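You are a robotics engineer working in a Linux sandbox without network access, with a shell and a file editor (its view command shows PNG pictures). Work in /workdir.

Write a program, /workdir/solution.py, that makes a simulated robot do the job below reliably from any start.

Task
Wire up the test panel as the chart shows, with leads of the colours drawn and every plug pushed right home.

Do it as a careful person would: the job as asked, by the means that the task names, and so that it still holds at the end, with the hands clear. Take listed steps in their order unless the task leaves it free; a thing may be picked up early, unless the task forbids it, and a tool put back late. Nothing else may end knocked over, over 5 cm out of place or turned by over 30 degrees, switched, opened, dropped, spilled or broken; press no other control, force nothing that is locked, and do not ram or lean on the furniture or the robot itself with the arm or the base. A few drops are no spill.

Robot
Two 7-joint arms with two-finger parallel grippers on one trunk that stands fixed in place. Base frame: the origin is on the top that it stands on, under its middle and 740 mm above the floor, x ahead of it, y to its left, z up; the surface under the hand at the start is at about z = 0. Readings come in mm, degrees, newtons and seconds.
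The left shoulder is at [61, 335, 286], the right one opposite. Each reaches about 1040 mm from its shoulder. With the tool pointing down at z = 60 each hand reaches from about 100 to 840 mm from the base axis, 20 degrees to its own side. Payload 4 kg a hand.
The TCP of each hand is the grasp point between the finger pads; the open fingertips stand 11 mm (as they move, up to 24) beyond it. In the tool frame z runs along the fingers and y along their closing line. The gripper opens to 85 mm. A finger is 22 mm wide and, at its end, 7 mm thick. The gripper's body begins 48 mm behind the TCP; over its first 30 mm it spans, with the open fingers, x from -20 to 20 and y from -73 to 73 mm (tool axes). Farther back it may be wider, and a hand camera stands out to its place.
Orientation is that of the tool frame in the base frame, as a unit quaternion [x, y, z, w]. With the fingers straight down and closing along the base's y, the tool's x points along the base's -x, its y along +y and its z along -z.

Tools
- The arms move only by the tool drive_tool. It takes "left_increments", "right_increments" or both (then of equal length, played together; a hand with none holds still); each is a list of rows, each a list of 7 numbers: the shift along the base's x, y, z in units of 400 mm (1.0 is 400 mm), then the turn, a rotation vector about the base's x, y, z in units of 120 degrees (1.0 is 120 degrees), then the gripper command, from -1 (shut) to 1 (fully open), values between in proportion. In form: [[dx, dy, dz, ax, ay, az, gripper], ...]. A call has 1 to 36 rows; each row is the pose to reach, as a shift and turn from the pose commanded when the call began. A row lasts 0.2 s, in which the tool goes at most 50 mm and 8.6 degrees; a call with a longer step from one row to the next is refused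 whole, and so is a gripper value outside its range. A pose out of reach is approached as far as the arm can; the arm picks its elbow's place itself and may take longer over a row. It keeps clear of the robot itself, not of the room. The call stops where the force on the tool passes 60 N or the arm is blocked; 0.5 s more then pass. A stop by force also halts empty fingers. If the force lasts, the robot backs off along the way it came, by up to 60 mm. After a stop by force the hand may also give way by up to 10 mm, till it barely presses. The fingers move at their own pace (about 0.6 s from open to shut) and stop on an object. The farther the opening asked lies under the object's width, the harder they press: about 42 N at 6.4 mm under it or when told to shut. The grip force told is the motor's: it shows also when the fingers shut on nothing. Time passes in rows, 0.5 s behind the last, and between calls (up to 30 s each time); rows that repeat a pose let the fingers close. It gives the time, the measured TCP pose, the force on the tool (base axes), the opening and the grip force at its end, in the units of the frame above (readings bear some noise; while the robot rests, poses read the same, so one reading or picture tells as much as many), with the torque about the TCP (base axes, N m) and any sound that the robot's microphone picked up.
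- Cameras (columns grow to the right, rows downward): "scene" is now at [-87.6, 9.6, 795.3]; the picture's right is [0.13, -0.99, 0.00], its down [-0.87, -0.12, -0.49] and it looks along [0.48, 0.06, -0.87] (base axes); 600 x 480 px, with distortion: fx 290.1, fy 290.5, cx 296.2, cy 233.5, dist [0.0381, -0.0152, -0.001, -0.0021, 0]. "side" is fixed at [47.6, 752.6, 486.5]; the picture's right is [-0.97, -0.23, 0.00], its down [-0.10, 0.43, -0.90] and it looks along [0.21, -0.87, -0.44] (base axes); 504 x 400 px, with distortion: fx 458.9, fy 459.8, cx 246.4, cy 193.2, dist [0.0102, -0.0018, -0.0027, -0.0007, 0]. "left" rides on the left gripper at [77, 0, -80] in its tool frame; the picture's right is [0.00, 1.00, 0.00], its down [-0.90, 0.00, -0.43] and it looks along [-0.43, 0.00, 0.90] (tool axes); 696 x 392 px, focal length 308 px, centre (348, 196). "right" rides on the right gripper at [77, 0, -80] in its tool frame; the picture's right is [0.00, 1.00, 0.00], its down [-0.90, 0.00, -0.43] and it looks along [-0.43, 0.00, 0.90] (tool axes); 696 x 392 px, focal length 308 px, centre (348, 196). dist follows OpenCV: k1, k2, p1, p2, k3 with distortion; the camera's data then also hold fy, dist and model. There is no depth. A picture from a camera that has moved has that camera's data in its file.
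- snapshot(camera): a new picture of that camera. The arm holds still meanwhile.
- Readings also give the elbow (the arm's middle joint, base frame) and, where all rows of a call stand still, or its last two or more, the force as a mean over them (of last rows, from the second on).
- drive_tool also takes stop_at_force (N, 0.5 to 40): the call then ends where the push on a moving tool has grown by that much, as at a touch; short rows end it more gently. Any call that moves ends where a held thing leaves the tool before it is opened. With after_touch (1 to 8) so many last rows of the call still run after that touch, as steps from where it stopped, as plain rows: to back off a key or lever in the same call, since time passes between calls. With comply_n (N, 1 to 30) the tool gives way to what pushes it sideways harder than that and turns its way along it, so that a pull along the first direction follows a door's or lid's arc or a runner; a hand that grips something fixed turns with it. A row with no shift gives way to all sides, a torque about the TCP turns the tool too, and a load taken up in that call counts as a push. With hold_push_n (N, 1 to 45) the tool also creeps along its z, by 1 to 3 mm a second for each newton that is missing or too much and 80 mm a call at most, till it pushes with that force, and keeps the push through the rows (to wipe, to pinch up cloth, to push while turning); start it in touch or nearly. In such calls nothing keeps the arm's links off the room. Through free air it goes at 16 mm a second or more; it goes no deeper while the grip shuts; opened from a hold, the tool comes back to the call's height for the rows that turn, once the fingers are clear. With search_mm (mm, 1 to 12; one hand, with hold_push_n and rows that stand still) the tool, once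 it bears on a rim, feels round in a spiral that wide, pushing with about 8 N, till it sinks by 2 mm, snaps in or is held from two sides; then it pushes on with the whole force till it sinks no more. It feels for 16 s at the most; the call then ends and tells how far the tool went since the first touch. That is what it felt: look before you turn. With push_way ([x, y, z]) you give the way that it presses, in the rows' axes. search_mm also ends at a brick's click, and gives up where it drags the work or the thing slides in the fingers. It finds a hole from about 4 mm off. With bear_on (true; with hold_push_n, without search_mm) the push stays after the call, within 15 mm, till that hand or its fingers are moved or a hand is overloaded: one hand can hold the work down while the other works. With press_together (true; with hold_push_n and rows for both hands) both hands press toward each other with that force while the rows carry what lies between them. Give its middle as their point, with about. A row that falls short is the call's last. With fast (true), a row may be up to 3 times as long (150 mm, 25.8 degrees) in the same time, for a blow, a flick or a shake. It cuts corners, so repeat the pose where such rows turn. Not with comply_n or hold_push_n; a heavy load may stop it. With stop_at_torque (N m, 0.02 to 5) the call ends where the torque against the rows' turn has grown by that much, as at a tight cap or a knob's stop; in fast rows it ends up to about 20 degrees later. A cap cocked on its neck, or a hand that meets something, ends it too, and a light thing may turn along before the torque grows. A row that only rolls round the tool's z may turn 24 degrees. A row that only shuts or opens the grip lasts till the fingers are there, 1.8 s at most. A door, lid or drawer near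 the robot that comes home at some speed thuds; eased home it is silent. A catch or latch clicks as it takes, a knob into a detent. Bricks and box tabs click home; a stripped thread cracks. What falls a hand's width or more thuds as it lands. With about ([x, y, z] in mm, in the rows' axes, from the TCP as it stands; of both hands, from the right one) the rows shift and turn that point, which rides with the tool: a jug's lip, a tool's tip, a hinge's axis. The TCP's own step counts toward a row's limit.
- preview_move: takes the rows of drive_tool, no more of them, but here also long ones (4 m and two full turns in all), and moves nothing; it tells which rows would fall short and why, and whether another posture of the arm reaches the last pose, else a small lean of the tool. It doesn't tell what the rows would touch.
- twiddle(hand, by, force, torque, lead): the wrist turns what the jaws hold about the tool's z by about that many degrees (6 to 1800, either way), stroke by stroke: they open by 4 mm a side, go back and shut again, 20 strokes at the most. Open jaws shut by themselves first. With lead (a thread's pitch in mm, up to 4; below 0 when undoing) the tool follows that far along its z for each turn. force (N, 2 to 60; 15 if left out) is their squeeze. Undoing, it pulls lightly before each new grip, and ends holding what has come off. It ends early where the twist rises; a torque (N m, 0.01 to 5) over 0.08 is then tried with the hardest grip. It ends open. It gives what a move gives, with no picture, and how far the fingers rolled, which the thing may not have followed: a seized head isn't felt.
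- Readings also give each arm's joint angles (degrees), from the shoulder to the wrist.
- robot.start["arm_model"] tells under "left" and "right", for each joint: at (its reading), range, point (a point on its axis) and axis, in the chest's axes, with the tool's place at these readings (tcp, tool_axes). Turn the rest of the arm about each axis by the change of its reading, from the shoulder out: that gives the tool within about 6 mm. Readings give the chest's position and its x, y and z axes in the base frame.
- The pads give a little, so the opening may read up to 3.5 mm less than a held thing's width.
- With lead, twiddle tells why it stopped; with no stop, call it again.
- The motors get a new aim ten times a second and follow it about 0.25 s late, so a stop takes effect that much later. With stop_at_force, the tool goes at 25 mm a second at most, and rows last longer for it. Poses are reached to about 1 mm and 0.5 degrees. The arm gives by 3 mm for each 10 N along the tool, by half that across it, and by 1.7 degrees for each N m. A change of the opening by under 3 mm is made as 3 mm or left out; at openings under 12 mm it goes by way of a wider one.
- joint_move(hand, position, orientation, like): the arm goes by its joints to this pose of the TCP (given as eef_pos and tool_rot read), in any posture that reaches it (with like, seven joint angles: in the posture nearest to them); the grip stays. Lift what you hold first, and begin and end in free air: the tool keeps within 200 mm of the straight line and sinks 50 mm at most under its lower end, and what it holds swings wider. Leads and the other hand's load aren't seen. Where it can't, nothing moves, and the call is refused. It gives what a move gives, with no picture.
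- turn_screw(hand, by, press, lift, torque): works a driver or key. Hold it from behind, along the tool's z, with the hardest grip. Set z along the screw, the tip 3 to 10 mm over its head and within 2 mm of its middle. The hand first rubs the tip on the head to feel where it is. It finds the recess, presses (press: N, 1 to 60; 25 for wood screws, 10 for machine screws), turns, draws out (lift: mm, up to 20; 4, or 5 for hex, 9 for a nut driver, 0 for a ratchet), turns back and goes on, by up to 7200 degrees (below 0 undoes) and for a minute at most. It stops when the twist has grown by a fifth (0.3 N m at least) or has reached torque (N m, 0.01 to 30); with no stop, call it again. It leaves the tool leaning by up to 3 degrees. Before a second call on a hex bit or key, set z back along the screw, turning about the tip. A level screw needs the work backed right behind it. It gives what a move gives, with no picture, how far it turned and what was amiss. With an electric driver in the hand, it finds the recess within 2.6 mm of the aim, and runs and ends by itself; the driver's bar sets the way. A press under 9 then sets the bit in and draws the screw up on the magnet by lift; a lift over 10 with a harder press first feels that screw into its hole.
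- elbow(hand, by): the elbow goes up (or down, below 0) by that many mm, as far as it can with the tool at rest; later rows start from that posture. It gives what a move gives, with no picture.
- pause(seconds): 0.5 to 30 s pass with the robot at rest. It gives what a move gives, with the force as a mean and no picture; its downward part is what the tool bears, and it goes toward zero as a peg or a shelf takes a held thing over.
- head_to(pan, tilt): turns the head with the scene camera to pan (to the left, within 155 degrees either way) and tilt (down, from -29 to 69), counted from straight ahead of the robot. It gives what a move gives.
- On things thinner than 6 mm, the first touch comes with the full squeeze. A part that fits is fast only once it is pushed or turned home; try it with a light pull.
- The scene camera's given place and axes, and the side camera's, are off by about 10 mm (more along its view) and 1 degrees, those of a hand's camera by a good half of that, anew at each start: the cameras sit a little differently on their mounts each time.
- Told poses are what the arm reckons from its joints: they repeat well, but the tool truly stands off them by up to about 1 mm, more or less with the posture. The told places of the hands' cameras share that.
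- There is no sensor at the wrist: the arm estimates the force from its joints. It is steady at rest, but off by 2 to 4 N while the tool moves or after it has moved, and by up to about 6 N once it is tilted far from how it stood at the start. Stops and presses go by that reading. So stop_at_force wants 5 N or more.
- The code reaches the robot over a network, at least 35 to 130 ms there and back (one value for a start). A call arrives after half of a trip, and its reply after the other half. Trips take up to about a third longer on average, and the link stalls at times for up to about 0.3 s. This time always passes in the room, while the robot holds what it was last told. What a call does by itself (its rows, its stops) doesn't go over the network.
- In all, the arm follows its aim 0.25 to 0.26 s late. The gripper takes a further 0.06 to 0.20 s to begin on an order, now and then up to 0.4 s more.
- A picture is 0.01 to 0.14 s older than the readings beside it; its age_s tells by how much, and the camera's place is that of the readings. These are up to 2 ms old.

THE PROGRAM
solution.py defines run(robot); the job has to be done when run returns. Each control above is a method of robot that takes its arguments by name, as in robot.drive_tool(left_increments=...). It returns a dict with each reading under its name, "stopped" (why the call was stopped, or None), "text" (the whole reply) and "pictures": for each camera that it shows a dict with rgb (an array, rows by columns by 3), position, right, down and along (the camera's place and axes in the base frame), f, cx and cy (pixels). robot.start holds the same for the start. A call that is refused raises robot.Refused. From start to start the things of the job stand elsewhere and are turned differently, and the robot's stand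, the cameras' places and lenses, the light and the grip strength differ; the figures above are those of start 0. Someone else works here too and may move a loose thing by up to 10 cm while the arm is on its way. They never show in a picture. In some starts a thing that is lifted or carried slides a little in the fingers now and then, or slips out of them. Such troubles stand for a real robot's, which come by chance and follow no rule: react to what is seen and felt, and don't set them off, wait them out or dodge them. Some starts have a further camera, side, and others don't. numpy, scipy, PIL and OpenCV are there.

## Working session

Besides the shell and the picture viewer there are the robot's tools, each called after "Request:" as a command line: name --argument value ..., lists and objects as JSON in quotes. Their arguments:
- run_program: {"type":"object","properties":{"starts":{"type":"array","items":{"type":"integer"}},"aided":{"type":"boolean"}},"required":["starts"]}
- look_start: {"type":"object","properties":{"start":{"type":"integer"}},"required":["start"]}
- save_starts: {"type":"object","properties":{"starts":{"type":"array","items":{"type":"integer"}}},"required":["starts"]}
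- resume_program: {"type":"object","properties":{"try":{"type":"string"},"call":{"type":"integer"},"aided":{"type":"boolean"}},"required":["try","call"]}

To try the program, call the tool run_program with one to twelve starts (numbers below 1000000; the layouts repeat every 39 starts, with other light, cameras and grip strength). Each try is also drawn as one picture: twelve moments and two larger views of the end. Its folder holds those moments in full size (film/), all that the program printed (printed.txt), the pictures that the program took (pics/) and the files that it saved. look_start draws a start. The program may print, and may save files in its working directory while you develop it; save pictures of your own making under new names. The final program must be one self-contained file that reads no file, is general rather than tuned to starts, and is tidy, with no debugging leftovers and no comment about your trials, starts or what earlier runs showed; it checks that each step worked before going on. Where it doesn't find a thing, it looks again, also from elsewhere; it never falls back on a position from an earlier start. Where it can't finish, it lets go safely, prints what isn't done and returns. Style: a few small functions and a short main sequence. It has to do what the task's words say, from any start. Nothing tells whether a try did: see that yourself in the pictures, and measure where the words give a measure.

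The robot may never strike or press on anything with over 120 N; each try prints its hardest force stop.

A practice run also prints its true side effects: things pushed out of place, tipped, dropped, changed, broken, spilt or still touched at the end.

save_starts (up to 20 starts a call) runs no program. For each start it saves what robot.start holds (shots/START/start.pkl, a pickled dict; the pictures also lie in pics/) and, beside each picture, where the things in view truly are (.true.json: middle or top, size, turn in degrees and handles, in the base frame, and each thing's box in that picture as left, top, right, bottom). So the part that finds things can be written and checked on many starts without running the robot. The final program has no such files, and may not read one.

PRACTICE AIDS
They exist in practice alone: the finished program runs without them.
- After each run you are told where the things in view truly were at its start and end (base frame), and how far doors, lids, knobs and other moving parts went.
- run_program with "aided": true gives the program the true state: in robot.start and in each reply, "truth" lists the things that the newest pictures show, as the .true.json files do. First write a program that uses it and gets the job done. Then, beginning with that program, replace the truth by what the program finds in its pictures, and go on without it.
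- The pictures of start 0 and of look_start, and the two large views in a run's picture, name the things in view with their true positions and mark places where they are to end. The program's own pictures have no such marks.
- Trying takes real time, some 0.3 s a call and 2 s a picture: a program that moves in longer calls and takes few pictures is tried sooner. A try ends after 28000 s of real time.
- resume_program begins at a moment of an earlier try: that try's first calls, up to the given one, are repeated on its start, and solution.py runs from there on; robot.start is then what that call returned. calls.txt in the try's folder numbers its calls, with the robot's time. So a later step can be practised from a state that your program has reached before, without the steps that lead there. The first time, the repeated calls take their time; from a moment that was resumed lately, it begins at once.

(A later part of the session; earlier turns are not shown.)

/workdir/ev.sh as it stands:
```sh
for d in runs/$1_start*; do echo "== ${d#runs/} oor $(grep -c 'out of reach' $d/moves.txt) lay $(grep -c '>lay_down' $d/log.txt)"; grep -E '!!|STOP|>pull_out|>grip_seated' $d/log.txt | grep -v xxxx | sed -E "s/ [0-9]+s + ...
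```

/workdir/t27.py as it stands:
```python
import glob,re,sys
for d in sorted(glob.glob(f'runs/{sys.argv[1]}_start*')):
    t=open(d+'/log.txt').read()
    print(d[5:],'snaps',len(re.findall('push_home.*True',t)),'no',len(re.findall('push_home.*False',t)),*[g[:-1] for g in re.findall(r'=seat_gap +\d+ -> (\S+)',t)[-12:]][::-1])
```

Request:
run_program --starts '[123,126,128,131,133,143,144,145,148,149,150,151]'

```text
start 123: the program ran to its end; ended at 915 s after 540 calls; force stops 0; side effects: none; picture: runs/020_start123/film.png
truly, at the start (base frame, mm): red patch lead middle [303.0, 408.0, 3.0]; red banana plug middle [403.0, 381.0, 6.0], turned -122.0 degrees; red banana plug middle [372.0, 331.0, 6.0], turned -122.0 degrees; red patch lead middle [282.0, -70.0, 3.0]; red banana plug middle [351.0, 7.0, 6.0], turned -59.0 degrees; red banana plug middle [381.0, -43.0, 6.0], turned -59.0 degrees; yellow patch lead middle [253.0, -309.0, 3.0]; yellow banana plug middle [336.0, -248.0, 6.0], turned -70.0 degrees; yellow banana plug middle [355.0, -302.0, 6.0], turned -70.0 degrees; yellow patch lead middle [260.0, 137.0, 3.0]; yellow banana plug middle [363.0, 133.0, 6.0], turned -110.0 degrees; yellow banana plug middle [344.0, 78.0, 6.0], turned -109.0 degrees; blue patch lead middle [183.0, 192.0, 4.0]; blue banana plug middle [276.0, 239.0, 6.0], turned -79.0 degrees; blue banana plug middle [284.0, 178.0, 6.0], turned -81.0 degrees; black patch lead middle [193.0, -118.0, 3.0]
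truly, at the end (base frame, mm): red patch lead middle [319.0, 221.0, 20.0]; red banana plug middle [413.0, 258.0, 42.0], turned -90.0 degrees; red banana plug middle [413.0, 182.0, 42.0], turned -90.0 degrees; red patch lead middle [320.0, 165.0, 21.0]; red banana plug middle [413.0, 222.0, 42.0], turned -90.0 degrees; red banana plug middle [413.0, 106.0, 42.0], turned -90.0 degrees; yellow patch lead middle [320.0, 14.0, 22.0]; yellow banana plug middle [413.0, 70.0, 42.0], turned -90.0 degrees; yellow banana plug middle [413.0, -46.0, 42.0], turned -90.0 degrees; yellow patch lead middle [318.0, -112.0, 28.0]; yellow banana plug middle [413.0, -82.0, 42.0], turned 90.0 degrees; yellow banana plug middle [413.0, -158.0, 42.0], turned -85.0 degrees; blue patch lead middle [321.0, -58.0, 27.0]; blue banana plug middle [413.0, -6.0, 42.0], turned 89.0 degrees; blue banana plug middle [413.0, -122.0, 42.0], turned -90.0 degrees; black patch lead middle [320.0, 89.0, 21.0]
end 540 914.6 69

start 126: the program ran to its end; ended at 862 s after 532 calls; force stops 0; side effects: none; picture: runs/020_start126/film.png
truly, at the start (base frame, mm): red patch lead middle [182.0, 321.0, 3.0]; red banana plug middle [277.0, 282.0, 6.0], turned -129.0 degrees; red banana plug middle [240.0, 236.0, 6.0], turned -129.0 degrees; red patch lead middle [179.0, -85.0, 3.0]; red banana plug middle [276.0, -51.0, 6.0], turned -87.0 degrees; red banana plug middle [279.0, -109.0, 6.0], turned -87.0 degrees; yellow patch lead middle [245.0, -269.0, 3.0]; yellow banana plug middle [348.0, -265.0, 6.0], turned -105.0 degrees; yellow banana plug middle [333.0, -322.0, 6.0], turned -104.0 degrees; yellow patch lead middle [171.0, 82.0, 4.0]; yellow banana plug middle [278.0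, 67.0, 6.0], turned -107.0 degrees; yellow banana plug middle [243.0, 16.0, 6.0], turned -117.0 degrees; blue patch lead middle [154.0, 116.0, 3.0]; blue banana plug middle [236.0, 174.0, 6.0], turned -70.0 degrees; blue banana plug middle [257.0, 124.0, 6.0], turned -74.0 degrees; black patch lead middle [159.0, -190.0, 3.0]
truly, at the end (base frame, mm): red patch lead middle [269.0, 171.0, 21.0]; red banana plug middle [363.0, 208.0, 42.0], turned -90.0 degrees; red banana plug middle [363.0, 132.0, 42.0], turned -90.0 degrees; red patch lead middle [270.0, 114.0, 21.0]; red banana plug middle [363.0, 172.0, 42.0], turned -90.0 degrees; red banana plug middle [363.0, 56.0, 42.0], turned -90.0 degrees; yellow patch lead middle [271.0, -36.0, 21.0]; yellow banana plug middle [363.0, 20.0, 42.0], turned -90.0 degrees; yellow banana plug middle [363.0, -96.0, 42.0], turned -90.0 degrees; yellow patch lead middle [270.0, -163.0, 21.0]; yellow banana plug middle [363.0, -132.0, 42.0], turned -90.0 degrees; yellow banana plug middle [363.0, -208.0, 42.0], turned -90.0 degrees; blue patch lead middle [270.0, -112.0, 23.0]; blue banana plug middle [363.0, -172.0, 42.0], turned 90.0 degrees; blue banana plug middle [363.0, -56.0, 42.0], turned 90.0 degrees; black patch lead middle [271.0, 39.0, 21.0]
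end 532 862.2 71

start 128: the program ran to its end; ended at 877 s after 534 calls; force stops 0; side effects: none; picture: runs/020_start128/film.png
truly, at the start (base frame, mm): red patch lead middle [246.0, 300.0, 3.0]; red banana plug middle [337.0, 348.0, 6.0], turned -78.0 degrees; red banana plug middle [348.0, 291.0, 6.0], turned -78.0 degrees; red patch lead middle [241.0, 36.0, 3.0]; red banana plug middle [344.0, 40.0, 6.0], turned -104.0 degrees; red banana plug middle [330.0, -16.0, 6.0], turned -104.0 degrees; yellow patch lead middle [362.0, -313.0, 3.0]; yellow banana plug middle [440.0, -247.0, 6.0], turned -66.0 degrees; yellow banana plug middle [464.0, -300.0, 6.0], turned -66.0 degrees; yellow patch lead middle [270.0, 121.0, 3.0]; yellow banana plug middle [367.0, 155.0, 6.0], turned -88.0 degrees; yellow banana plug middle [370.0, 97.0, 6.0], turned -87.0 degrees; blue patch lead middle [217.0, 200.0, 3.0]; blue banana plug middle [309.0, 246.0, 6.0], turned -80.0 degrees; blue banana plug middle [319.0, 189.0, 6.0], turned -80.0 degrees; black patch lead middle [277.0, -161.0, 3.0]
truly, at the end (base frame, mm): red patch lead middle [319.0, 221.0, 20.0]; red banana plug middle [413.0, 258.0, 42.0], turned -90.0 degrees; red banana plug middle [413.0, 182.0, 42.0], turned -90.0 degrees; red patch lead middle [320.0, 164.0, 21.0]; red banana plug middle [413.0, 222.0, 42.0], turned -90.0 degrees; red banana plug middle [413.0, 106.0, 42.0], turned -90.0 degrees; yellow patch lead middle [320.0, 14.0, 22.0]; yellow banana plug middle [413.0, 70.0, 42.0], turned -90.0 degrees; yellow banana plug middle [413.0, -46.0, 42.0], turned -90.0 degrees; yellow patch lead middle [318.0, -112.0, 29.0]; yellow banana plug middle [413.0, -82.0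, 42.0], turned 90.0 degrees; yellow banana plug middle [413.0, -158.0, 42.0], turned -84.0 degrees; blue patch lead middle [320.0, -60.0, 26.0]; blue banana plug middle [413.0, -6.0, 42.0], turned 91.0 degrees; blue banana plug middle [413.0, -122.0, 42.0], turned -84.0 degrees; black patch lead middle [321.0, 89.0, 21.0]
end 534 877.0 64

start 131: the program ran to its end; ended at 946 s after 556 calls; force stops 0; side effects: none; picture: runs/020_start131/film.png
truly, at the start (base frame, mm): red patch lead middle [204.0, 285.0, 3.0]; red banana plug middle [289.0, 343.0, 6.0], turned -72.0 degrees; red banana plug middle [307.0, 288.0, 6.0], turned -72.0 degrees; red patch lead middle [270.0, -49.0, 3.0]; red banana plug middle [359.0, 4.0, 6.0], turned -75.0 degrees; red banana plug middle [373.0, -53.0, 6.0], turned -75.0 degrees; yellow patch lead middle [318.0, -322.0, 3.0]; yellow banana plug middle [389.0, -248.0, 6.0], turned -61.0 degrees; yellow banana plug middle [418.0, -298.0, 6.0], turned -61.0 degrees; yellow patch lead middle [234.0, 160.0, 3.0]; yellow banana plug middle [337.0, 147.0, 6.0], turned -113.0 degrees; yellow banana plug middle [313.0, 94.0, 6.0], turned -113.0 degrees; blue patch lead middle [288.0, 225.0, 3.0]; blue banana plug middle [388.0, 252.0, 6.0], turned -91.0 degrees; blue banana plug middle [387.0, 194.0, 6.0], turned -91.0 degrees; black patch lead middle [285.0, -196.0, 3.0]
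truly, at the end (base frame, mm): red patch lead middle [319.0, 221.0, 21.0]; red banana plug middle [413.0, 258.0, 42.0], turned -90.0 degrees; red banana plug middle [413.0, 182.0, 42.0], turned -90.0 degrees; red patch lead middle [320.0, 165.0, 21.0]; red banana plug middle [413.0, 222.0, 42.0], turned -90.0 degrees; red banana plug middle [413.0, 106.0, 42.0], turned -90.0 degrees; yellow patch lead middle [320.0, 14.0, 22.0]; yellow banana plug middle [413.0, 70.0, 42.0], turned -90.0 degrees; yellow banana plug middle [413.0, -46.0, 42.0], turned -90.0 degrees; yellow patch lead middle [318.0, -112.0, 28.0]; yellow banana plug middle [413.0, -82.0, 42.0], turned 90.0 degrees; yellow banana plug middle [413.0, -158.0, 42.0], turned -90.0 degrees; blue patch lead middle [320.0, -60.0, 26.0]; blue banana plug middle [413.0, -6.0, 42.0], turned 90.0 degrees; blue banana plug middle [413.0, -122.0, 42.0], turned -82.0 degrees; black patch lead middle [321.0, 89.0, 21.0]
end 556 945.6 71

start 133: the program ran to its end; ended at 885 s after 534 calls; force stops 0; side effects: none; picture: runs/020_start133/film.png
truly, at the start (base frame, mm): red patch lead middle [308.0, 285.0, 3.0]; red banana plug middle [380.0, 359.0, 6.0], turned -61.0 degrees; red banana plug middle [409.0, 308.0, 6.0], turned -61.0 degrees; red patch lead middle [263.0, -14.0, 4.0]; red banana plug middle [363.0, 7.0, 6.0], turned -93.0 degrees; red banana plug middle [359.0, -50.0, 6.0], turned -96.0 degrees; yellow patch lead middle [379.0, -321.0, 3.0]; yellow banana plug middle [461.0, -259.0, 6.0], turned -70.0 degrees; yellow banana plug middle [481.0, -314.0, 6.0], turned -70.0 degrees; yellow patch lead middle [225.0, 47.0, 3.0]; yellow banana plug middle [311.0,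 110.0, 6.0], turned -67.0 degrees; yellow banana plug middle [323.0, 52.0, 6.0], turned -67.0 degrees; blue patch lead middle [290.0, 150.0, 3.0]; blue banana plug middle [384.0, 191.0, 6.0], turned -83.0 degrees; blue banana plug middle [391.0, 134.0, 6.0], turned -83.0 degrees; black patch lead middle [275.0, -123.0, 3.0]
truly, at the end (base frame, mm): red patch lead middle [319.0, 220.0, 20.0]; red banana plug middle [413.0, 258.0, 42.0], turned -90.0 degrees; red banana plug middle [413.0, 182.0, 42.0], turned -90.0 degrees; red patch lead middle [333.0, 165.0, 24.0]; red banana plug middle [413.0, 106.0, 42.0], turned -90.0 degrees; red banana plug middle [413.0, 222.0, 42.0], turned -90.0 degrees; yellow patch lead middle [320.0, 14.0, 22.0]; yellow banana plug middle [413.0, 70.0, 42.0], turned -90.0 degrees; yellow banana plug middle [413.0, -46.0, 42.0], turned -90.0 degrees; yellow patch lead middle [319.0, -109.0, 26.0]; yellow banana plug middle [413.0, -82.0, 42.0], turned 91.0 degrees; yellow banana plug middle [413.0, -158.0, 42.0], turned -89.0 degrees; blue patch lead middle [320.0, -60.0, 26.0]; blue banana plug middle [413.0, -6.0, 42.0], turned 90.0 degrees; blue banana plug middle [413.0, -122.0, 42.0], turned -82.0 degrees; black patch lead middle [321.0, 89.0, 21.0]
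end 534 885.2 72

start 143: the program ran to its end; ended at 862 s after 531 calls; force stops 0; side effects: none; picture: runs/020_start143/film.png
truly, at the start (base frame, mm): red patch lead middle [272.0, 386.0, 3.0]; red banana plug middle [375.0, 385.0, 6.0], turned -107.0 degrees; red banana plug middle [358.0, 329.0, 6.0], turned -107.0 degrees; red patch lead middle [241.0, 17.0, 3.0]; red banana plug middle [344.0, 23.0, 6.0], turned -103.0 degrees; red banana plug middle [331.0, -34.0, 6.0], turned -103.0 degrees; yellow patch lead middle [181.0, -227.0, 3.0]; yellow banana plug middle [278.0, -191.0, 6.0], turned -87.0 degrees; yellow banana plug middle [282.0, -250.0, 6.0], turned -87.0 degrees; yellow patch lead middle [266.0, 112.0, 3.0]; yellow banana plug middle [366.0, 137.0, 6.0], turned -92.0 degrees; yellow banana plug middle [363.0, 79.0, 6.0], turned -92.0 degrees; blue patch lead middle [187.0, 124.0, 4.0]; blue banana plug middle [277.0, 174.0, 6.0], turned -77.0 degrees; blue banana plug middle [290.0, 118.0, 6.0], turned -78.0 degrees; black patch lead middle [266.0, -189.0, 3.0]
truly, at the end (base frame, mm): red patch lead middle [319.0, 221.0, 20.0]; red banana plug middle [413.0, 258.0, 42.0], turned -90.0 degrees; red banana plug middle [413.0, 182.0, 42.0], turned -90.0 degrees; red patch lead middle [320.0, 165.0, 21.0]; red banana plug middle [413.0, 222.0, 42.0], turned -90.0 degrees; red banana plug middle [413.0, 106.0, 42.0], turned -90.0 degrees; yellow patch lead middle [320.0, 11.0, 23.0]; yellow banana plug middle [413.0, 70.0, 42.0], turned -90.0 degrees; yellow banana plug middle [413.0, -46.0, 42.0], turned -90.0 degrees; yellow patch lead middle [319.0, -112.0, 29.0]; yellow banana plug middle [413.0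, -82.0, 42.0], turned 90.0 degrees; yellow banana plug middle [413.0, -158.0, 42.0], turned -89.0 degrees; blue patch lead middle [321.0, -59.0, 26.0]; blue banana plug middle [413.0, -6.0, 42.0], turned 91.0 degrees; blue banana plug middle [413.0, -122.0, 42.0], turned -91.0 degrees; black patch lead middle [321.0, 89.0, 21.0]
end 531 862.4 61

start 144: the program ran to its end; ended at 891 s after 532 calls; force stops 0; side effects: none; picture: runs/020_start144/film.png
truly, at the start (base frame, mm): red patch lead middle [225.0, 252.0, 3.0]; red banana plug middle [328.0, 254.0, 6.0], turned -105.0 degrees; red banana plug middle [313.0, 198.0, 6.0], turned -105.0 degrees; red patch lead middle [221.0, -102.0, 5.0]; red banana plug middle [321.0, -85.0, 6.0], turned -94.0 degrees; red banana plug middle [318.0, -134.0, 6.0], turned -98.0 degrees; yellow patch lead middle [271.0, -276.0, 3.0]; yellow banana plug middle [372.0, -293.0, 6.0], turned -116.0 degrees; yellow banana plug middle [347.0, -345.0, 6.0], turned -116.0 degrees; yellow patch lead middle [260.0, -48.0, 3.0]; yellow banana plug middle [343.0, 16.0, 6.0], turned -69.0 degrees; yellow banana plug middle [361.0, -40.0, 6.0], turned -67.0 degrees; blue patch lead middle [226.0, 80.0, 3.0]; blue banana plug middle [302.0, 150.0, 6.0], turned -64.0 degrees; blue banana plug middle [327.0, 97.0, 6.0], turned -64.0 degrees; black patch lead middle [226.0, -153.0, 3.0]
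truly, at the end (base frame, mm): red patch lead middle [319.0, 121.0, 20.0]; red banana plug middle [413.0, 158.0, 42.0], turned -90.0 degrees; red banana plug middle [413.0, 82.0, 42.0], turned -90.0 degrees; red patch lead middle [320.0, 65.0, 21.0]; red banana plug middle [413.0, 122.0, 42.0], turned -90.0 degrees; red banana plug middle [413.0, 6.0, 42.0], turned -90.0 degrees; yellow patch lead middle [320.0, -88.0, 23.0]; yellow banana plug middle [413.0, -30.0, 42.0], turned -90.0 degrees; yellow banana plug middle [413.0, -146.0, 42.0], turned -90.0 degrees; yellow patch lead middle [319.0, -212.0, 28.0]; yellow banana plug middle [413.0, -182.0, 42.0], turned 90.0 degrees; yellow banana plug middle [413.0, -258.0, 42.0], turned -89.0 degrees; blue patch lead middle [321.0, -158.0, 27.0]; blue banana plug middle [413.0, -106.0, 42.0], turned 90.0 degrees; blue banana plug middle [413.0, -222.0, 42.0], turned -84.0 degrees; black patch lead middle [320.0, -10.0, 21.0]
end 532 891.0 64

start 145: the program ran to its end; ended at 886 s after 531 calls; force stops 0; side effects: none; picture: runs/020_start145/film.png
truly, at the start (base frame, mm): red patch lead middle [201.0, 264.0, 3.0]; red banana plug middle [304.0, 269.0, 6.0], turned -104.0 degrees; red banana plug middle [290.0, 212.0, 6.0], turned -104.0 degrees; red patch lead middle [267.0, -95.0, 3.0]; red banana plug middle [369.0, -81.0, 6.0], turned -99.0 degrees; red banana plug middle [360.0, -139.0, 6.0], turned -98.0 degrees; yellow patch lead middle [184.0, -291.0, 3.0]; yellow banana plug middle [287.0, -290.0, 6.0], turned -105.0 degrees; yellow banana plug middle [272.0, -346.0, 6.0], turned -105.0 degrees; yellow patch lead middle [278.0, -10.0, 3.0]; yellow banana plug middle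 [368.0, 41.0, 6.0], turned -77.0 degrees; yellow banana plug middle [381.0, -16.0, 6.0], turned -77.0 degrees; blue patch lead middle [270.0, 98.0, 3.0]; blue banana plug middle [359.0, 151.0, 6.0], turned -75.0 degrees; blue banana plug middle [373.0, 95.0, 6.0], turned -75.0 degrees; black patch lead middle [278.0, -244.0, 3.0]
truly, at the end (base frame, mm): red patch lead middle [319.0, 121.0, 20.0]; red banana plug middle [413.0, 158.0, 42.0], turned -90.0 degrees; red banana plug middle [413.0, 82.0, 42.0], turned -90.0 degrees; red patch lead middle [320.0, 65.0, 21.0]; red banana plug middle [413.0, 122.0, 42.0], turned -90.0 degrees; red banana plug middle [413.0, 6.0, 42.0], turned -90.0 degrees; yellow patch lead middle [320.0, -88.0, 23.0]; yellow banana plug middle [413.0, -30.0, 42.0], turned -90.0 degrees; yellow banana plug middle [413.0, -146.0, 42.0], turned -90.0 degrees; yellow patch lead middle [319.0, -211.0, 28.0]; yellow banana plug middle [413.0, -182.0, 42.0], turned 91.0 degrees; yellow banana plug middle [413.0, -258.0, 42.0], turned -90.0 degrees; blue patch lead middle [321.0, -158.0, 27.0]; blue banana plug middle [413.0, -106.0, 42.0], turned 90.0 degrees; blue banana plug middle [413.0, -222.0, 42.0], turned -94.0 degrees; black patch lead middle [321.0, -7.0, 21.0]
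end 531 886.1 70

start 148: the program ran to its end; ended at 908 s after 527 calls; force stops 0; side effects: none; picture: runs/020_start148/film.png
truly, at the start (base frame, mm): red patch lead middle [223.0, 258.0, 3.0]; red banana plug middle [313.0, 309.0, 6.0], turned -77.0 degrees; red banana plug middle [326.0, 253.0, 6.0], turned -77.0 degrees; red patch lead middle [215.0, -89.0, 3.0]; red banana plug middle [313.0, -56.0, 6.0], turned -88.0 degrees; red banana plug middle [315.0, -114.0, 6.0], turned -88.0 degrees; yellow patch lead middle [190.0, -292.0, 3.0]; yellow banana plug middle [292.0, -293.0, 6.0], turned -107.0 degrees; yellow banana plug middle [275.0, -349.0, 6.0], turned -107.0 degrees; yellow patch lead middle [193.0, 22.0, 3.0]; yellow banana plug middle [290.0, 56.0, 6.0], turned -87.0 degrees; yellow banana plug middle [293.0, -2.0, 6.0], turned -87.0 degrees; blue patch lead middle [220.0, 171.0, 3.0]; blue banana plug middle [322.0, 184.0, 6.0], turned -100.0 degrees; blue banana plug middle [313.0, 126.0, 6.0], turned -100.0 degrees; black patch lead middle [223.0, -197.0, 3.0]
truly, at the end (base frame, mm): red patch lead middle [269.0, 121.0, 20.0]; red banana plug middle [363.0, 158.0, 42.0], turned -90.0 degrees; red banana plug middle [363.0, 82.0, 42.0], turned -90.0 degrees; red patch lead middle [270.0, 64.0, 21.0]; red banana plug middle [363.0, 122.0, 42.0], turned -90.0 degrees; red banana plug middle [363.0, 6.0, 42.0], turned -90.0 degrees; yellow patch lead middle [270.0, -88.0, 23.0]; yellow banana plug middle [363.0, -30.0, 42.0], turned -90.0 degrees; yellow banana plug middle [363.0, -146.0, 42.0], turned -90.0 degrees; yellow patch lead middle [269.0, -212.0, 28.0]; yellow banana plug middle [363.0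, -182.0, 42.0], turned 90.0 degrees; yellow banana plug middle [363.0, -258.0, 42.0], turned -91.0 degrees; blue patch lead middle [271.0, -158.0, 27.0]; blue banana plug middle [363.0, -106.0, 42.0], turned 90.0 degrees; blue banana plug middle [363.0, -222.0, 42.0], turned -92.0 degrees; black patch lead middle [271.0, -11.0, 21.0]
end 527 907.8 70

start 149: the program ran to its end; ended at 930 s after 542 calls; force stops 0; side effects: none; picture: runs/020_start149/film.png
truly, at the start (base frame, mm): red patch lead middle [153.0, 176.0, 3.0]; red banana plug middle [239.0, 232.0, 6.0], turned -73.0 degrees; red banana plug middle [256.0, 177.0, 6.0], turned -73.0 degrees; red patch lead middle [223.0, -93.0, 3.0]; red banana plug middle [312.0, -41.0, 6.0], turned -76.0 degrees; red banana plug middle [326.0, -97.0, 6.0], turned -76.0 degrees; yellow patch lead middle [273.0, -291.0, 3.0]; yellow banana plug middle [370.0, -256.0, 6.0], turned -86.0 degrees; yellow banana plug middle [374.0, -314.0, 6.0], turned -86.0 degrees; yellow patch lead middle [255.0, 77.0, 3.0]; yellow banana plug middle [353.0, 109.0, 6.0], turned -88.0 degrees; yellow banana plug middle [355.0, 51.0, 6.0], turned -88.0 degrees; blue patch lead middle [273.0, 161.0, 3.0]; blue banana plug middle [361.0, 214.0, 6.0], turned -75.0 degrees; blue banana plug middle [376.0, 158.0, 6.0], turned -75.0 degrees; black patch lead middle [211.0, -199.0, 3.0]
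truly, at the end (base frame, mm): red patch lead middle [327.0, 162.0, 23.0]; red banana plug middle [413.0, 132.0, 42.0], turned 104.0 degrees; red banana plug middle [413.0, 208.0, 42.0], turned -90.0 degrees; red patch lead middle [319.0, 113.0, 24.0]; red banana plug middle [413.0, 172.0, 42.0], turned -90.0 degrees; red banana plug middle [413.0, 56.0, 42.0], turned -90.0 degrees; yellow patch lead middle [320.0, -37.0, 23.0]; yellow banana plug middle [413.0, 20.0, 42.0], turned -90.0 degrees; yellow banana plug middle [413.0, -96.0, 42.0], turned -90.0 degrees; yellow patch lead middle [319.0, -162.0, 29.0]; yellow banana plug middle [413.0, -132.0, 42.0], turned 90.0 degrees; yellow banana plug middle [413.0, -208.0, 42.0], turned -91.0 degrees; blue patch lead middle [321.0, -108.0, 25.0]; blue banana plug middle [413.0, -56.0, 42.0], turned 90.0 degrees; blue banana plug middle [413.0, -172.0, 42.0], turned -90.0 degrees; black patch lead middle [320.0, 38.0, 21.0]
end 542 930.1 78

start 150: the program ran to its end; ended at 868 s after 533 calls; force stops 0; side effects: none; picture: runs/020_start150/film.png
truly, at the start (base frame, mm): red patch lead middle [192.0, 329.0, 3.0]; red banana plug middle [285.0, 373.0, 6.0], turned -81.0 degrees; red banana plug middle [294.0, 316.0, 6.0], turned -81.0 degrees; red patch lead middle [219.0, 15.0, 3.0]; red banana plug middle [321.0, 27.0, 6.0], turned -100.0 degrees; red banana plug middle [311.0, -30.0, 6.0], turned -100.0 degrees; yellow patch lead middle [213.0, -243.0, 3.0]; yellow banana plug middle [315.0, -229.0, 6.0], turned -99.0 degrees; yellow banana plug middle [305.0, -287.0, 6.0], turned -99.0 degrees; yellow patch lead middle [275.0, 137.0, 3.0]; yellow banana plug middle [376.0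, 156.0, 6.0], turned -96.0 degrees; yellow banana plug middle [370.0, 99.0, 6.0], turned -96.0 degrees; blue patch lead middle [246.0, 235.0, 3.0]; blue banana plug middle [347.0, 255.0, 6.0], turned -95.0 degrees; blue banana plug middle [342.0, 197.0, 6.0], turned -95.0 degrees; black patch lead middle [280.0, -165.0, 3.0]
truly, at the end (base frame, mm): red patch lead middle [319.0, 220.0, 21.0]; red banana plug middle [413.0, 258.0, 42.0], turned -90.0 degrees; red banana plug middle [413.0, 182.0, 42.0], turned -90.0 degrees; red patch lead middle [320.0, 164.0, 21.0]; red banana plug middle [413.0, 222.0, 42.0], turned -90.0 degrees; red banana plug middle [413.0, 106.0, 42.0], turned -90.0 degrees; yellow patch lead middle [320.0, 13.0, 23.0]; yellow banana plug middle [413.0, 70.0, 42.0], turned -90.0 degrees; yellow banana plug middle [413.0, -46.0, 42.0], turned -90.0 degrees; yellow patch lead middle [319.0, -112.0, 29.0]; yellow banana plug middle [413.0, -82.0, 42.0], turned 90.0 degrees; yellow banana plug middle [413.0, -158.0, 42.0], turned -92.0 degrees; blue patch lead middle [321.0, -60.0, 27.0]; blue banana plug middle [413.0, -6.0, 42.0], turned 91.0 degrees; blue banana plug middle [413.0, -122.0, 42.0], turned -93.0 degrees; black patch lead middle [320.0, 89.0, 21.0]
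end 533 868.4 70

start 151: the program ran to its end; ended at 876 s after 528 calls; force stops 0; side effects: none; picture: runs/020_start151/film.png
truly, at the start (base frame, mm): red patch lead middle [270.0, 361.0, 3.0]; red banana plug middle [370.0, 338.0, 6.0], turned -120.0 degrees; red banana plug middle [341.0, 287.0, 6.0], turned -120.0 degrees; red patch lead middle [185.0, -80.0, 3.0]; red banana plug middle [276.0, -32.0, 6.0], turned -79.0 degrees; red banana plug middle [288.0, -88.0, 6.0], turned -79.0 degrees; yellow patch lead middle [222.0, -277.0, 3.0]; yellow banana plug middle [324.0, -262.0, 6.0], turned -98.0 degrees; yellow banana plug middle [316.0, -319.0, 6.0], turned -98.0 degrees; yellow patch lead middle [237.0, 45.0, 3.0]; yellow banana plug middle [337.0, 68.0, 6.0], turned -94.0 degrees; yellow banana plug middle [333.0, 10.0, 6.0], turned -94.0 degrees; blue patch lead middle [195.0, 171.0, 3.0]; blue banana plug middle [297.0, 180.0, 6.0], turned -101.0 degrees; blue banana plug middle [286.0, 123.0, 6.0], turned -101.0 degrees; black patch lead middle [211.0, -197.0, 3.0]
truly, at the end (base frame, mm): red patch lead middle [269.0, 171.0, 20.0]; red banana plug middle [363.0, 208.0, 42.0], turned -90.0 degrees; red banana plug middle [363.0, 132.0, 42.0], turned -90.0 degrees; red patch lead middle [270.0, 115.0, 21.0]; red banana plug middle [363.0, 172.0, 42.0], turned -90.0 degrees; red banana plug middle [363.0, 56.0, 42.0], turned -90.0 degrees; yellow patch lead middle [270.0, -37.0, 22.0]; yellow banana plug middle [363.0, 20.0, 42.0], turned -90.0 degrees; yellow banana plug middle [363.0, -96.0, 42.0], turned -90.0 degrees; yellow patch lead middle [269.0, -162.0, 29.0]; yellow banana plug middle [363.0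, -132.0, 42.0], turned 90.0 degrees; yellow banana plug middle [363.0, -208.0, 42.0], turned -88.0 degrees; blue patch lead middle [271.0, -109.0, 26.0]; blue banana plug middle [363.0, -56.0, 42.0], turned 90.0 degrees; blue banana plug middle [363.0, -172.0, 42.0], turned -86.0 degrees; black patch lead middle [271.0, 39.0, 21.0]
end 528 875.9 74
```

```bash
cd /workdir && sh ev.sh 020 | head -80; python t27.py 020 | head -40
```

```text
== 020_start123 oor 0 lay 2
== 020_start126 oor 0 lay 2
== 020_start128 oor 0 lay 2
483 STOP : it sank and bears again, or is held from two  [-1.5 1.2 2.5]
== 020_start131 oor 0 lay 2
483 STOP :  changed by as much as w [-1.1 1.5 0.1]
484 STOP : it sank and bears again, or is held from two  [1.3 -0.5 0.3]
502 >grip_seated  10 1.17
== 020_start133 oor 0 lay 2
== 020_start143 oor 0 lay 2
== 020_start144 oor 0 lay 2
== 020_start145 oor 0 lay 2
== 020_start148 oor 0 lay 2
== 020_start149 oor 0 lay 3
== 020_start150 oor 0 lay 2
== 020_start151 oor 0 lay 2
020_start123 snaps 12 no 0 -0.9 -1.0 -0.9 -0.9 -0.5 -0.5 -0.4 -0.3 0.0 -0.5 -0.3 0.6
020_start126 snaps 12 no 0 -0.8 -0.3 -0.5 -0.6 -0.4 -0.6 -0.2 -0.6 -0.3 -0.4 -0.4 -0.3
020_start128 snaps 12 no 0 -0.4 -0.4 0.1 -0.3 -0.1 -0.4 -0.2 -0.5 -0.1 -0.2 -0.1 0.5
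020_start131 snaps 12 no 1 -1.4 -1.3 -1.4 -1.0 -0.5 -0.7 -0.1 -0.1 0.0 0.1 1.5 1.1
020_start133 snaps 12 no 0 -0.3 -0.4 -0.6 -0.3 -0.7 -0.3 -0.6 -0.6 -0.5 -0.5 0.1 -0.4
020_start143 snaps 12 no 0 -1.0 -0.9 -0.7 -1.0 -0.5 -0.7 -0.8 -0.7 -0.5 -0.5 -0.7 -0.4
020_start144 snaps 12 no 0 0.0 -0.3 0.2 -0.0 -0.3 -0.4 -0.0 -0.4 -0.6 -0.6 0.0 -0.6
020_start145 snaps 12 no 0 -0.4 -0.5 -0.5 -0.6 -0.3 -0.6 -0.4 -0.4 -0.0 -0.3 -0.9 -0.3
020_start148 snaps 12 no 0 -0.2 -0.5 -0.6 -0.5 -0.6 -0.4 -0.2 -0.7 -0.6 -0.3 -0.7 -0.6
020_start149 snaps 12 no 0 -0.9 -0.6 -0.7 -0.3 -0.5 -0.5 -0.4 -0.6 -0.9 -0.5 -0.8 -0.6
020_start150 snaps 12 no 0 -0.4 -0.5 -0.9 -0.9 -0.5 -0.5 -0.4 -0.6 -0.2 -0.2 -0.4 -0.3
020_start151 snaps 12 no 0 -0.6 -0.4 -0.6 -0.6 -0.3 -0.4 -0.4 -0.7 -0.2 -0.7 -0.1 -0.5
```

```bash
cd /workdir && wc -l src/*.py && cat src/a_base.py src/b_panel.py
```

```text
  239 src/a_base.py
  128 src/b_panel.py
  101 src/c_plugs.py
  131 src/d_bench.py
  258 src/e_handle.py
  217 src/f_task.py
   82 src/z_debug.py
 1156 total
"""Wires the test panel as its chart shows, with the left arm and its hand camera.

A hand pose is [x, y, z, yaw, tilt, roll] of the point between the fingertips; a plug's pose is
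[x, y, z, yaw, pitch] of its middle, with the pin ahead. Lengths are mm, angles degrees.
"""
from collections import namedtuple
from contextlib import suppress
from functools import cached_property
from itertools import combinations, product

import cv2
import numpy as np
from scipy.interpolate import make_interp_spline
from scipy.optimize import least_squares
from scipy.spatial.transform import Rotation

SHOULDER = np.array([61.0, 335.0, 286.0])
GRIP_DEPTH = 19.5
WRIST_TO_GRIP = 329.0
WRIST_RANGE = (246.0, 730.0)
DOWN = Rotation.from_quat([0, 1, 0, 0])

SOCKET_HEIGHT = 42.0
SOCKET_OFFSETS = np.array([208.0 - 76 * (i // 2) - 36 * (i % 2) for i in range(12)])
PIN_TIP, BARREL_FRONT, BARREL_REAR, TAIL_END = 28.0, 12.0, -18.0, -28.0
PLUG_RADIUS = 5.6
GRIP_ON_PLUG = -6.0
INKS = {"red": (0.8, 0.2, 0.17), "yellow": (0.95, 0.75, 0.2),
        "blue": (0.18, 0.35, 0.75), "black": (0.17, 0.17, 0.17)}


class Trouble(Exception):
    """A step did not work."""


# ---------------------------------------------------------------- geometry

def unit(vectors):
    return vectors / (np.linalg.norm(vectors, axis=-1, keepdims=True) + 1e-9)


def heading(yaw, pitch=0.0):
    yaw, pitch = np.broadcast_arrays(np.radians(yaw), np.radians(pitch))
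    return np.stack([np.cos(yaw) * np.cos(pitch), np.sin(yaw) * np.cos(pitch), np.sin(pitch)], -1)


def bearing(vector):
    return np.degrees(np.arctan2(vector[1], vector[0]))


def wrap(angle, middle=0.0):
    return (angle - middle + 180) % 360 - 180 + middle


def apart(a, b):
    return np.linalg.norm(np.asarray(a)[..., :2] - np.asarray(b)[..., :2], axis=-1)


def ramp(value, low, high):
    return np.clip((value - low) / (high - low), 0, 1)


def square(size):
    return np.ones((size, size), np.uint8)


def pose_at(point, yaw=0.0, tilt=0.0, roll=0.0, z=None):
    return np.array([point[0], point[1], point[2] if z is None else z, yaw, tilt, roll], float)


def turn_of(pose):
    return Rotation.from_euler("ZYX", pose[3:] * [1, -1, 1], degrees=True)


def tool_of(pose):
    """The TCP's position and orientation for a hand pose."""
    turn = turn_of(pose)
    return pose[:3] + turn.apply([0, 0, GRIP_DEPTH]), turn * DOWN


def along_plug(plug, distance):
    return plug[:3] + np.multiply.outer(distance, heading(plug[3], plug[4]))


def within_reach(pose, may_tilt=True, spare=10):
    """The pose, leant toward or away from the shoulder as little as the arm's length needs."""
    outward = heading(bearing(pose[:3] - SHOULDER) - pose[3])[:2] * [may_tilt, 1]
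    for lean in sorted(range(-28, 36), key=abs):
        leant = pose + np.r_[0, 0, 0, 0, lean * outward]
        wrist = pose[:3] + turn_of(leant).apply([0, 0, WRIST_TO_GRIP])
        if WRIST_RANGE[0] + spare < np.linalg.norm(wrist - SHOULDER) < WRIST_RANGE[1] - spare:
            return leant
    return leant


def eased(start, end, speed):
    """The poses, one for each row of 0.2 s, that lead smoothly to the end and stay within reach."""
    way = np.array([start] + [within_reach(pose, spare=0) for pose in np.linspace(start, end, 7)[1:]])
    steps = np.abs(np.diff(way, axis=0))
    rows = 9 * max(np.linalg.norm(steps[:, :3], axis=1).max() / (0.2 * speed), steps[:, 3:].sum(1).max() / 8.4)
    share = np.linspace(0, 1, int(rows) + 2)[1:]
    return make_interp_spline(np.linspace(0, 1, 7), way, k=1)(share ** 2 * (3 - 2 * share))


def finger_blocks(hand, opening):
    """The corners of each finger's end and of the links behind it."""
    half = opening / 2
    tip = 52.65 - np.sqrt(57.15 ** 2 - (half - 6) ** 2)
    end = [(11, half, tip), (11, half + 8, tip), (11, half + 15, tip + 25), (11, half, tip + 40)]
    links = [(14, half + 4, tip + 38), (16, half + 26, tip + 38), (20, 8, 70), (20, 66, 85)]
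    return [hand[:3] + turn_of(hand).apply([(ahead * x, side * y, z) for x, y, z in block for ahead in (-1, 1)])
            for block in (end, links) for side in (-1, 1)]


# ---------------------------------------------------------------- arm and camera

class View:
    """A picture of the hand camera, with the camera's corrected place."""

    def __init__(self, picture, mount, hand, opening):
        self.picture, self.hand, self.opening = picture, hand, opening
        self.rgb = np.asarray(picture["rgb"], np.float32)
        self.remount(mount)

    def remount(self, mount):
        told = np.stack([self.picture[key] for key in ("right", "down", "along")], 1)
        self.mount, self.eye = mount, self.picture["position"] + told @ mount[:3]
        self.axes = told @ Rotation.from_rotvec(mount[3:], degrees=True).as_matrix()

    def from_hand(self):
        """The same view in the hand's own frame."""
        back = turn_of(self.hand).inv()
        place = {key: back.apply(self.picture[key]) for key in ("right", "down", "along")}
        place["position"] = back.apply(self.picture["position"] - self.hand[:3])
        return View({**self.picture, **place}, self.mount, np.zeros(6), self.opening)

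    def pixels(self, points):
        local = (points - self.eye) @ self.axes
        centre = [self.picture["cx"], self.picture["cy"]]
        return self.picture["f"] * local[..., :2] / np.maximum(local[..., 2:], 1.0) + centre

    def on_table(self, point):
        """The place at a lying plug's height that is seen behind the point."""
        return self.eye + (point - self.eye) * (self.eye[2] - PLUG_RADIUS) / (self.eye[2] - point[2])

    def sample(self, image, points, outside=0.0):
        """The image's values at a two-dimensional array of points of the room."""
        return cv2.remap(image, self.pixels(points).astype(np.float32), None, cv2.INTER_LINEAR,
                         borderMode=cv2.BORDER_CONSTANT, borderValue=[outside] * 4)

    def covered_by(self, points):
        mask = np.zeros(self.rgb.shape[:2], np.uint8)
        cv2.fillConvexPoly(mask, cv2.convexHull(self.pixels(points).round().astype(np.int32)), 1)
        return mask

    @cached_property
    def fingers(self):
        masks = [self.covered_by(block) for block in finger_blocks(self.hand, self.opening)]
        return np.max(masks, 0)

    @cached_property
    def brightness(self):
        return np.log(cv2.GaussianBlur(self.rgb[..., :2].mean(2), (0, 0), 0.6) + 6)

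    @cached_property
    def smooth(self):
        return cv2.GaussianBlur(self.rgb, (0, 0), 0.7) + 6

    @cached_property
    def colours(self):
        """For each colour of lead, how surely each pixel has it, judged against the table."""
        levels = np.log(self.smooth)
        tints = -np.diff(levels, axis=2)
        reddish, yellowish = np.moveaxis(tints - np.median(tints[:200:3, ::3], axis=(0, 1)), 2, 0)
        bluish = -reddish - yellowish
        shade = cv2.morphologyEx(levels[..., 0], cv2.MORPH_BLACKHAT, square(45))
        dark = ramp(cv2.morphologyEx(shade, cv2.MORPH_CLOSE, square(13)), 0.3, 0.6)
        grey = ramp(bluish + 0.25 * shade, 0.1, 0.25) * ramp(cv2.dilate(bluish, square(5)), 0.05, 0.17)
        near_blue = ramp(cv2.dilate(bluish, square(7)), 0.85, 1.0)
        return {"red": ramp(reddish - 0.5 * np.maximum(yellowish, 0), 0.15, 0.45),
                "yellow": ramp(yellowish - 2 * reddish, 0.2, 0.55),
                "blue": ramp(bluish, 0.5, 0.8) * near_blue,
                "black": dark * grey * (1 - near_blue) * (1 - self.fingers)}


class Arm:
    """The left arm: where it was told to be (aim), where it is (at), and its camera's mounting error."""

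    def __init__(self, robot):
        self.robot, self.mount, self.opening = robot, np.zeros(6), 85.0
        self.aim = np.zeros(6)
        self.take_reply(robot.start)

    def take_reply(self, reply, aim=None):
        turn = Rotation.from_quat(reply["left_tool_rot"]) * DOWN.inv()
        self.at = np.r_[reply["left_eef_pos"] - turn.apply([0, 0, GRIP_DEPTH]),
                        turn.as_euler("ZYX", degrees=True) * [1, -1, 1]]
        self.at[3] = wrap(self.at[3], -60)
        self.reply, self.width = reply, reply["left_width"]
        self.force = np.array(reply["left_ft_force"], float)
        self.stopped = reply["stopped"] or ("out of reach" if "out of reach" in reply["text"] else None)
        self.aim = self.at.copy() if aim is None or self.stopped else aim

    def go(self, *poses, speed=240.0, opening=None, rest=0, **options):
        """Eases from pose to pose; tells whether it got through without a stop."""
        self.opening = self.opening if opening is None else opening
        path = [row for start, end in zip((self.aim,) + poses, poses) for row in eased(start, end, speed)]
        path += path[-1:] * rest
        while path:
            far = [i for i, pose in enumerate(path) if abs(pose[3] - self.aim[3]) > 160]
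            count = min(far + [36])
            if not self.drive(path[:count], options):
                return False
            path = path[count:]
        return True

    def drive(self, path, options):
        origin, facing = tool_of(self.aim)
        rows = [np.r_[(place - origin) / 400, (turn * facing.inv()).as_rotvec(degrees=True) / 120,
                      self.opening / 42.5 - 1].tolist() for place, turn in map(tool_of, path)]
        self.take_reply(self.robot.drive_tool(left_increments=rows, **options), path[-1])
        if self.stopped == "out of reach":
            return np.abs(self.at - path[-1]).max() < 5
        return not self.stopped

    def settle(self, pose, tolerance):
        """Goes to a pose near by in free air and takes out what is left of the error."""
        for _ in range(3):
            if np.abs(self.at - pose).max() > tolerance:
                self.aim = self.at.copy()
                self.go(pose, speed=60, rest=1)

    def grip(self, opening):
        self.go(self.aim, opening=opening, rest=2)

    def look(self):
        return View(self.robot.snapshot(camera="left")["pictures"]["left"], self.mount, self.at, self.width)


# ---------------------------------------------------------------- panel and chart

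class Panel:
    """The panel's frame: x into its face, y along the sockets toward the first, z up from the table."""

    def __init__(self, x, y, yaw):
        self.origin, self.yaw = np.array([x, y, 0.0]), yaw
        self.axes = Rotation.from_euler("z", yaw, degrees=True).as_matrix()

    def point(self, x, y, z):
        return self.origin + np.stack(np.broadcast_arrays(x, y, z), -1) @ self.axes.T

    def local(self, points):
        return (points - self.origin) @ self.axes

    def socket(self, index):
        return self.point(0, SOCKET_OFFSETS[index], SOCKET_HEIGHT)

    def pose(self, x, y, z, yaw=0.0, tilt=0.0, roll=0.0):
        return pose_at(self.point(x, y, z), self.yaw + yaw, tilt, roll)


def spot_panel(view):
    """Finds the row of twelve dark discs at socket height; None if it is not in the picture."""
    xs, ys = np.arange(200.0, 640.0), np.arange(-520.0, 520.0)
    grid = np.stack(np.broadcast_arrays(xs[:, None], ys, SOCKET_HEIGHT), -1)

    def circle(radius, angles):
        return [view.sample(view.brightness, grid + radius * heading(90, a), np.nan) for a in angles]

    contrast = np.min(circle(12, (15, -40, -90, -140, 165)), 0) - np.max(circle(4.5, range(0, 360, 60)), 0)
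    disc = np.nan_to_num(np.clip(contrast, -0.1, 0.3), nan=0.05).astype(np.float32)
    disc = cv2.dilate(disc, np.ones((3, 9), np.uint8))
    best, panel = 0.12, None
    for yaw in np.arange(-15, 15.1, 0.5):
        shifts = np.outer(SOCKET_OFFSETS, heading(yaw + 90)[:2]).round().astype(int)
        score = cv2.blur(sum(np.roll(disc, -shift, (0, 1)) for shift in shifts) / 12, (5, 3))
        i, j = np.unravel_index(score.argmax(), score.shape)
        if score[i, j] > best:
            best, panel = score[i, j], Panel(xs[i], ys[j], yaw)
    return panel


def sight_sockets(view, panel, leeway):
    """The pixel of each empty socket that shows within leeway of its expected place."""
    step = 0.25
    span = np.arange(-10 - leeway, 10 + leeway + step / 2, step)
    radius = np.hypot(*np.meshgrid(*[np.arange(-10, 10 + step / 2, step)] * 2))
    pattern = (ramp(radius, 7.1, 8.3) + 0.3 * ramp(abs(radius - 2.8), 1, 0)).astype(np.float32)
    sightings = {}
    for index, offset in enumerate(SOCKET_OFFSETS):
        patch = view.sample(view.brightness, panel.point(0, offset + span, SOCKET_HEIGHT + span[:, None]))
        _, match, _, place = cv2.minMaxLoc(cv2.matchTemplate(np.exp(patch), pattern, cv2.TM_CCOEFF_NORMED))
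        y, z = np.array(place) * step - leeway
        if match > 0.88 and max(abs(y), abs(z)) < leeway:
            sightings[index] = view.pixels(panel.point(0, offset + y, SOCKET_HEIGHT + z))
    return sightings


def adjust(views, panel, mount, leeway):
    """The panel's place and the camera's mounting error that agree best with all the views."""
    sightings = [(view, seen) for view in views if (seen := sight_sockets(view, panel, leeway))]
    if len(sightings) < 0.6 * len(views):
        raise Trouble("the sockets do not show where the panel seemed to be")

    def misfit(values):
        trial, errors = Panel(*values[6:]), [values[:6] * np.repeat([0.1, 0.8], 3)]
        for view in views:
            view.remount(values[:6])
        for view, seen in sightings:
            errors.append((view.pixels(trial.socket(list(seen))) - list(seen.values())).ravel())
        return np.concatenate(errors)

    values = least_squares(misfit, np.r_[mount, panel.origin[:2], panel.yaw], loss="soft_l1", f_scale=0.5).x
    misfit(values)
    return Panel(*values[6:]), values[:6]


def chart_dots(ink):
    """The chart's twelve dots from left to right: the thick spots of ink that make an even row."""
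    depth = cv2.distanceTransform((ink.max(2) > 0.42).astype(np.uint8), cv2.DIST_L2, 5)
    for core in (4.5, 3.8, 5.3, 3.0):
        _, _, sizes, spots = cv2.connectedComponentsWithStats((depth > core).astype(np.uint8))
        spots = spots[sizes[:, 2:4].max(1) < 14]
        spots = spots[np.argsort(spots[:, 0])]
        for first, last in combinations(range(len(spots)), 2):
            way = unit(spots[last] - spots[first])
            between = spots[first:last + 1]
            row = between[abs((between - spots[first]) @ [-way[1], way[0]]) < 2.5]
            gaps = np.diff(row[:, 0])
            if len(row) == 12 and way[0] > 0.9 and gaps.min() > max(15, 0.6 * gaps.max()):
                return row
    return None


def arc_match(share, start, end):
    """How well the best bow that hangs between two dots lies on ink of their colour."""
    angle = np.linspace(0.15, np.pi - 0.15, 50)[:, None]
    sags = np.array([(skew * sag, sag) for sag in range(12, 90) for skew in np.arange(-0.5, 0.51, 0.04)])
    arcs = (start + end) / 2 + np.cos(angle) * (end - start) / 2 + np.sin(angle) ** 0.6 * sags[:, None]
    return cv2.remap(share, arcs.astype(np.float32), None, cv2.INTER_LINEAR).mean(1).max()


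def pairings(dots, pairs):
    """All ways to use up the dots with the given pairs."""
    if not dots:
        return [[]]
    return [[(dots[0], other)] + rest for other in dots if (dots[0], other) in pairs
            for rest in pairings([dot for dot in dots[1:] if dot != other], pairs)]


def chart_links(view):
    """The links drawn on the chart as (left socket, right socket, colour); None if not all are clear."""
    rgb = cv2.GaussianBlur(view.rgb[::-1, ::-1].copy(), (0, 0), 0.6)
    ink = 1 - rgb / (cv2.morphologyEx(rgb, cv2.MORPH_CLOSE, square(25)) + 1)
    dots = chart_dots(ink * (1 - view.fingers[::-1, ::-1, None]))
    if dots is None:
        return None
    kinds = (ink @ unit(1 - np.array(list(INKS.values()))).T).argmax(2)
    dot_kinds = [kinds[round(y), round(x)] for x, y in dots]
    shares = [((kinds == kind) * ramp(ink.max(2), 0.15, 0.4)).astype(np.float32) for kind in range(len(INKS))]
    matches = {(i, j): arc_match(shares[dot_kinds[i]], dots[i], dots[j])
               for i, j in combinations(range(12), 2) if dot_kinds[i] == dot_kinds[j]}
    options = pairings(list(range(12)), [pair for pair in matches if matches[pair] > 0.78])
    best = max(options, key=lambda pairs: sum(map(matches.get, pairs)), default=None)
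    return best and [(i, j, list(INKS)[dot_kinds[i]]) for i, j in best]
```

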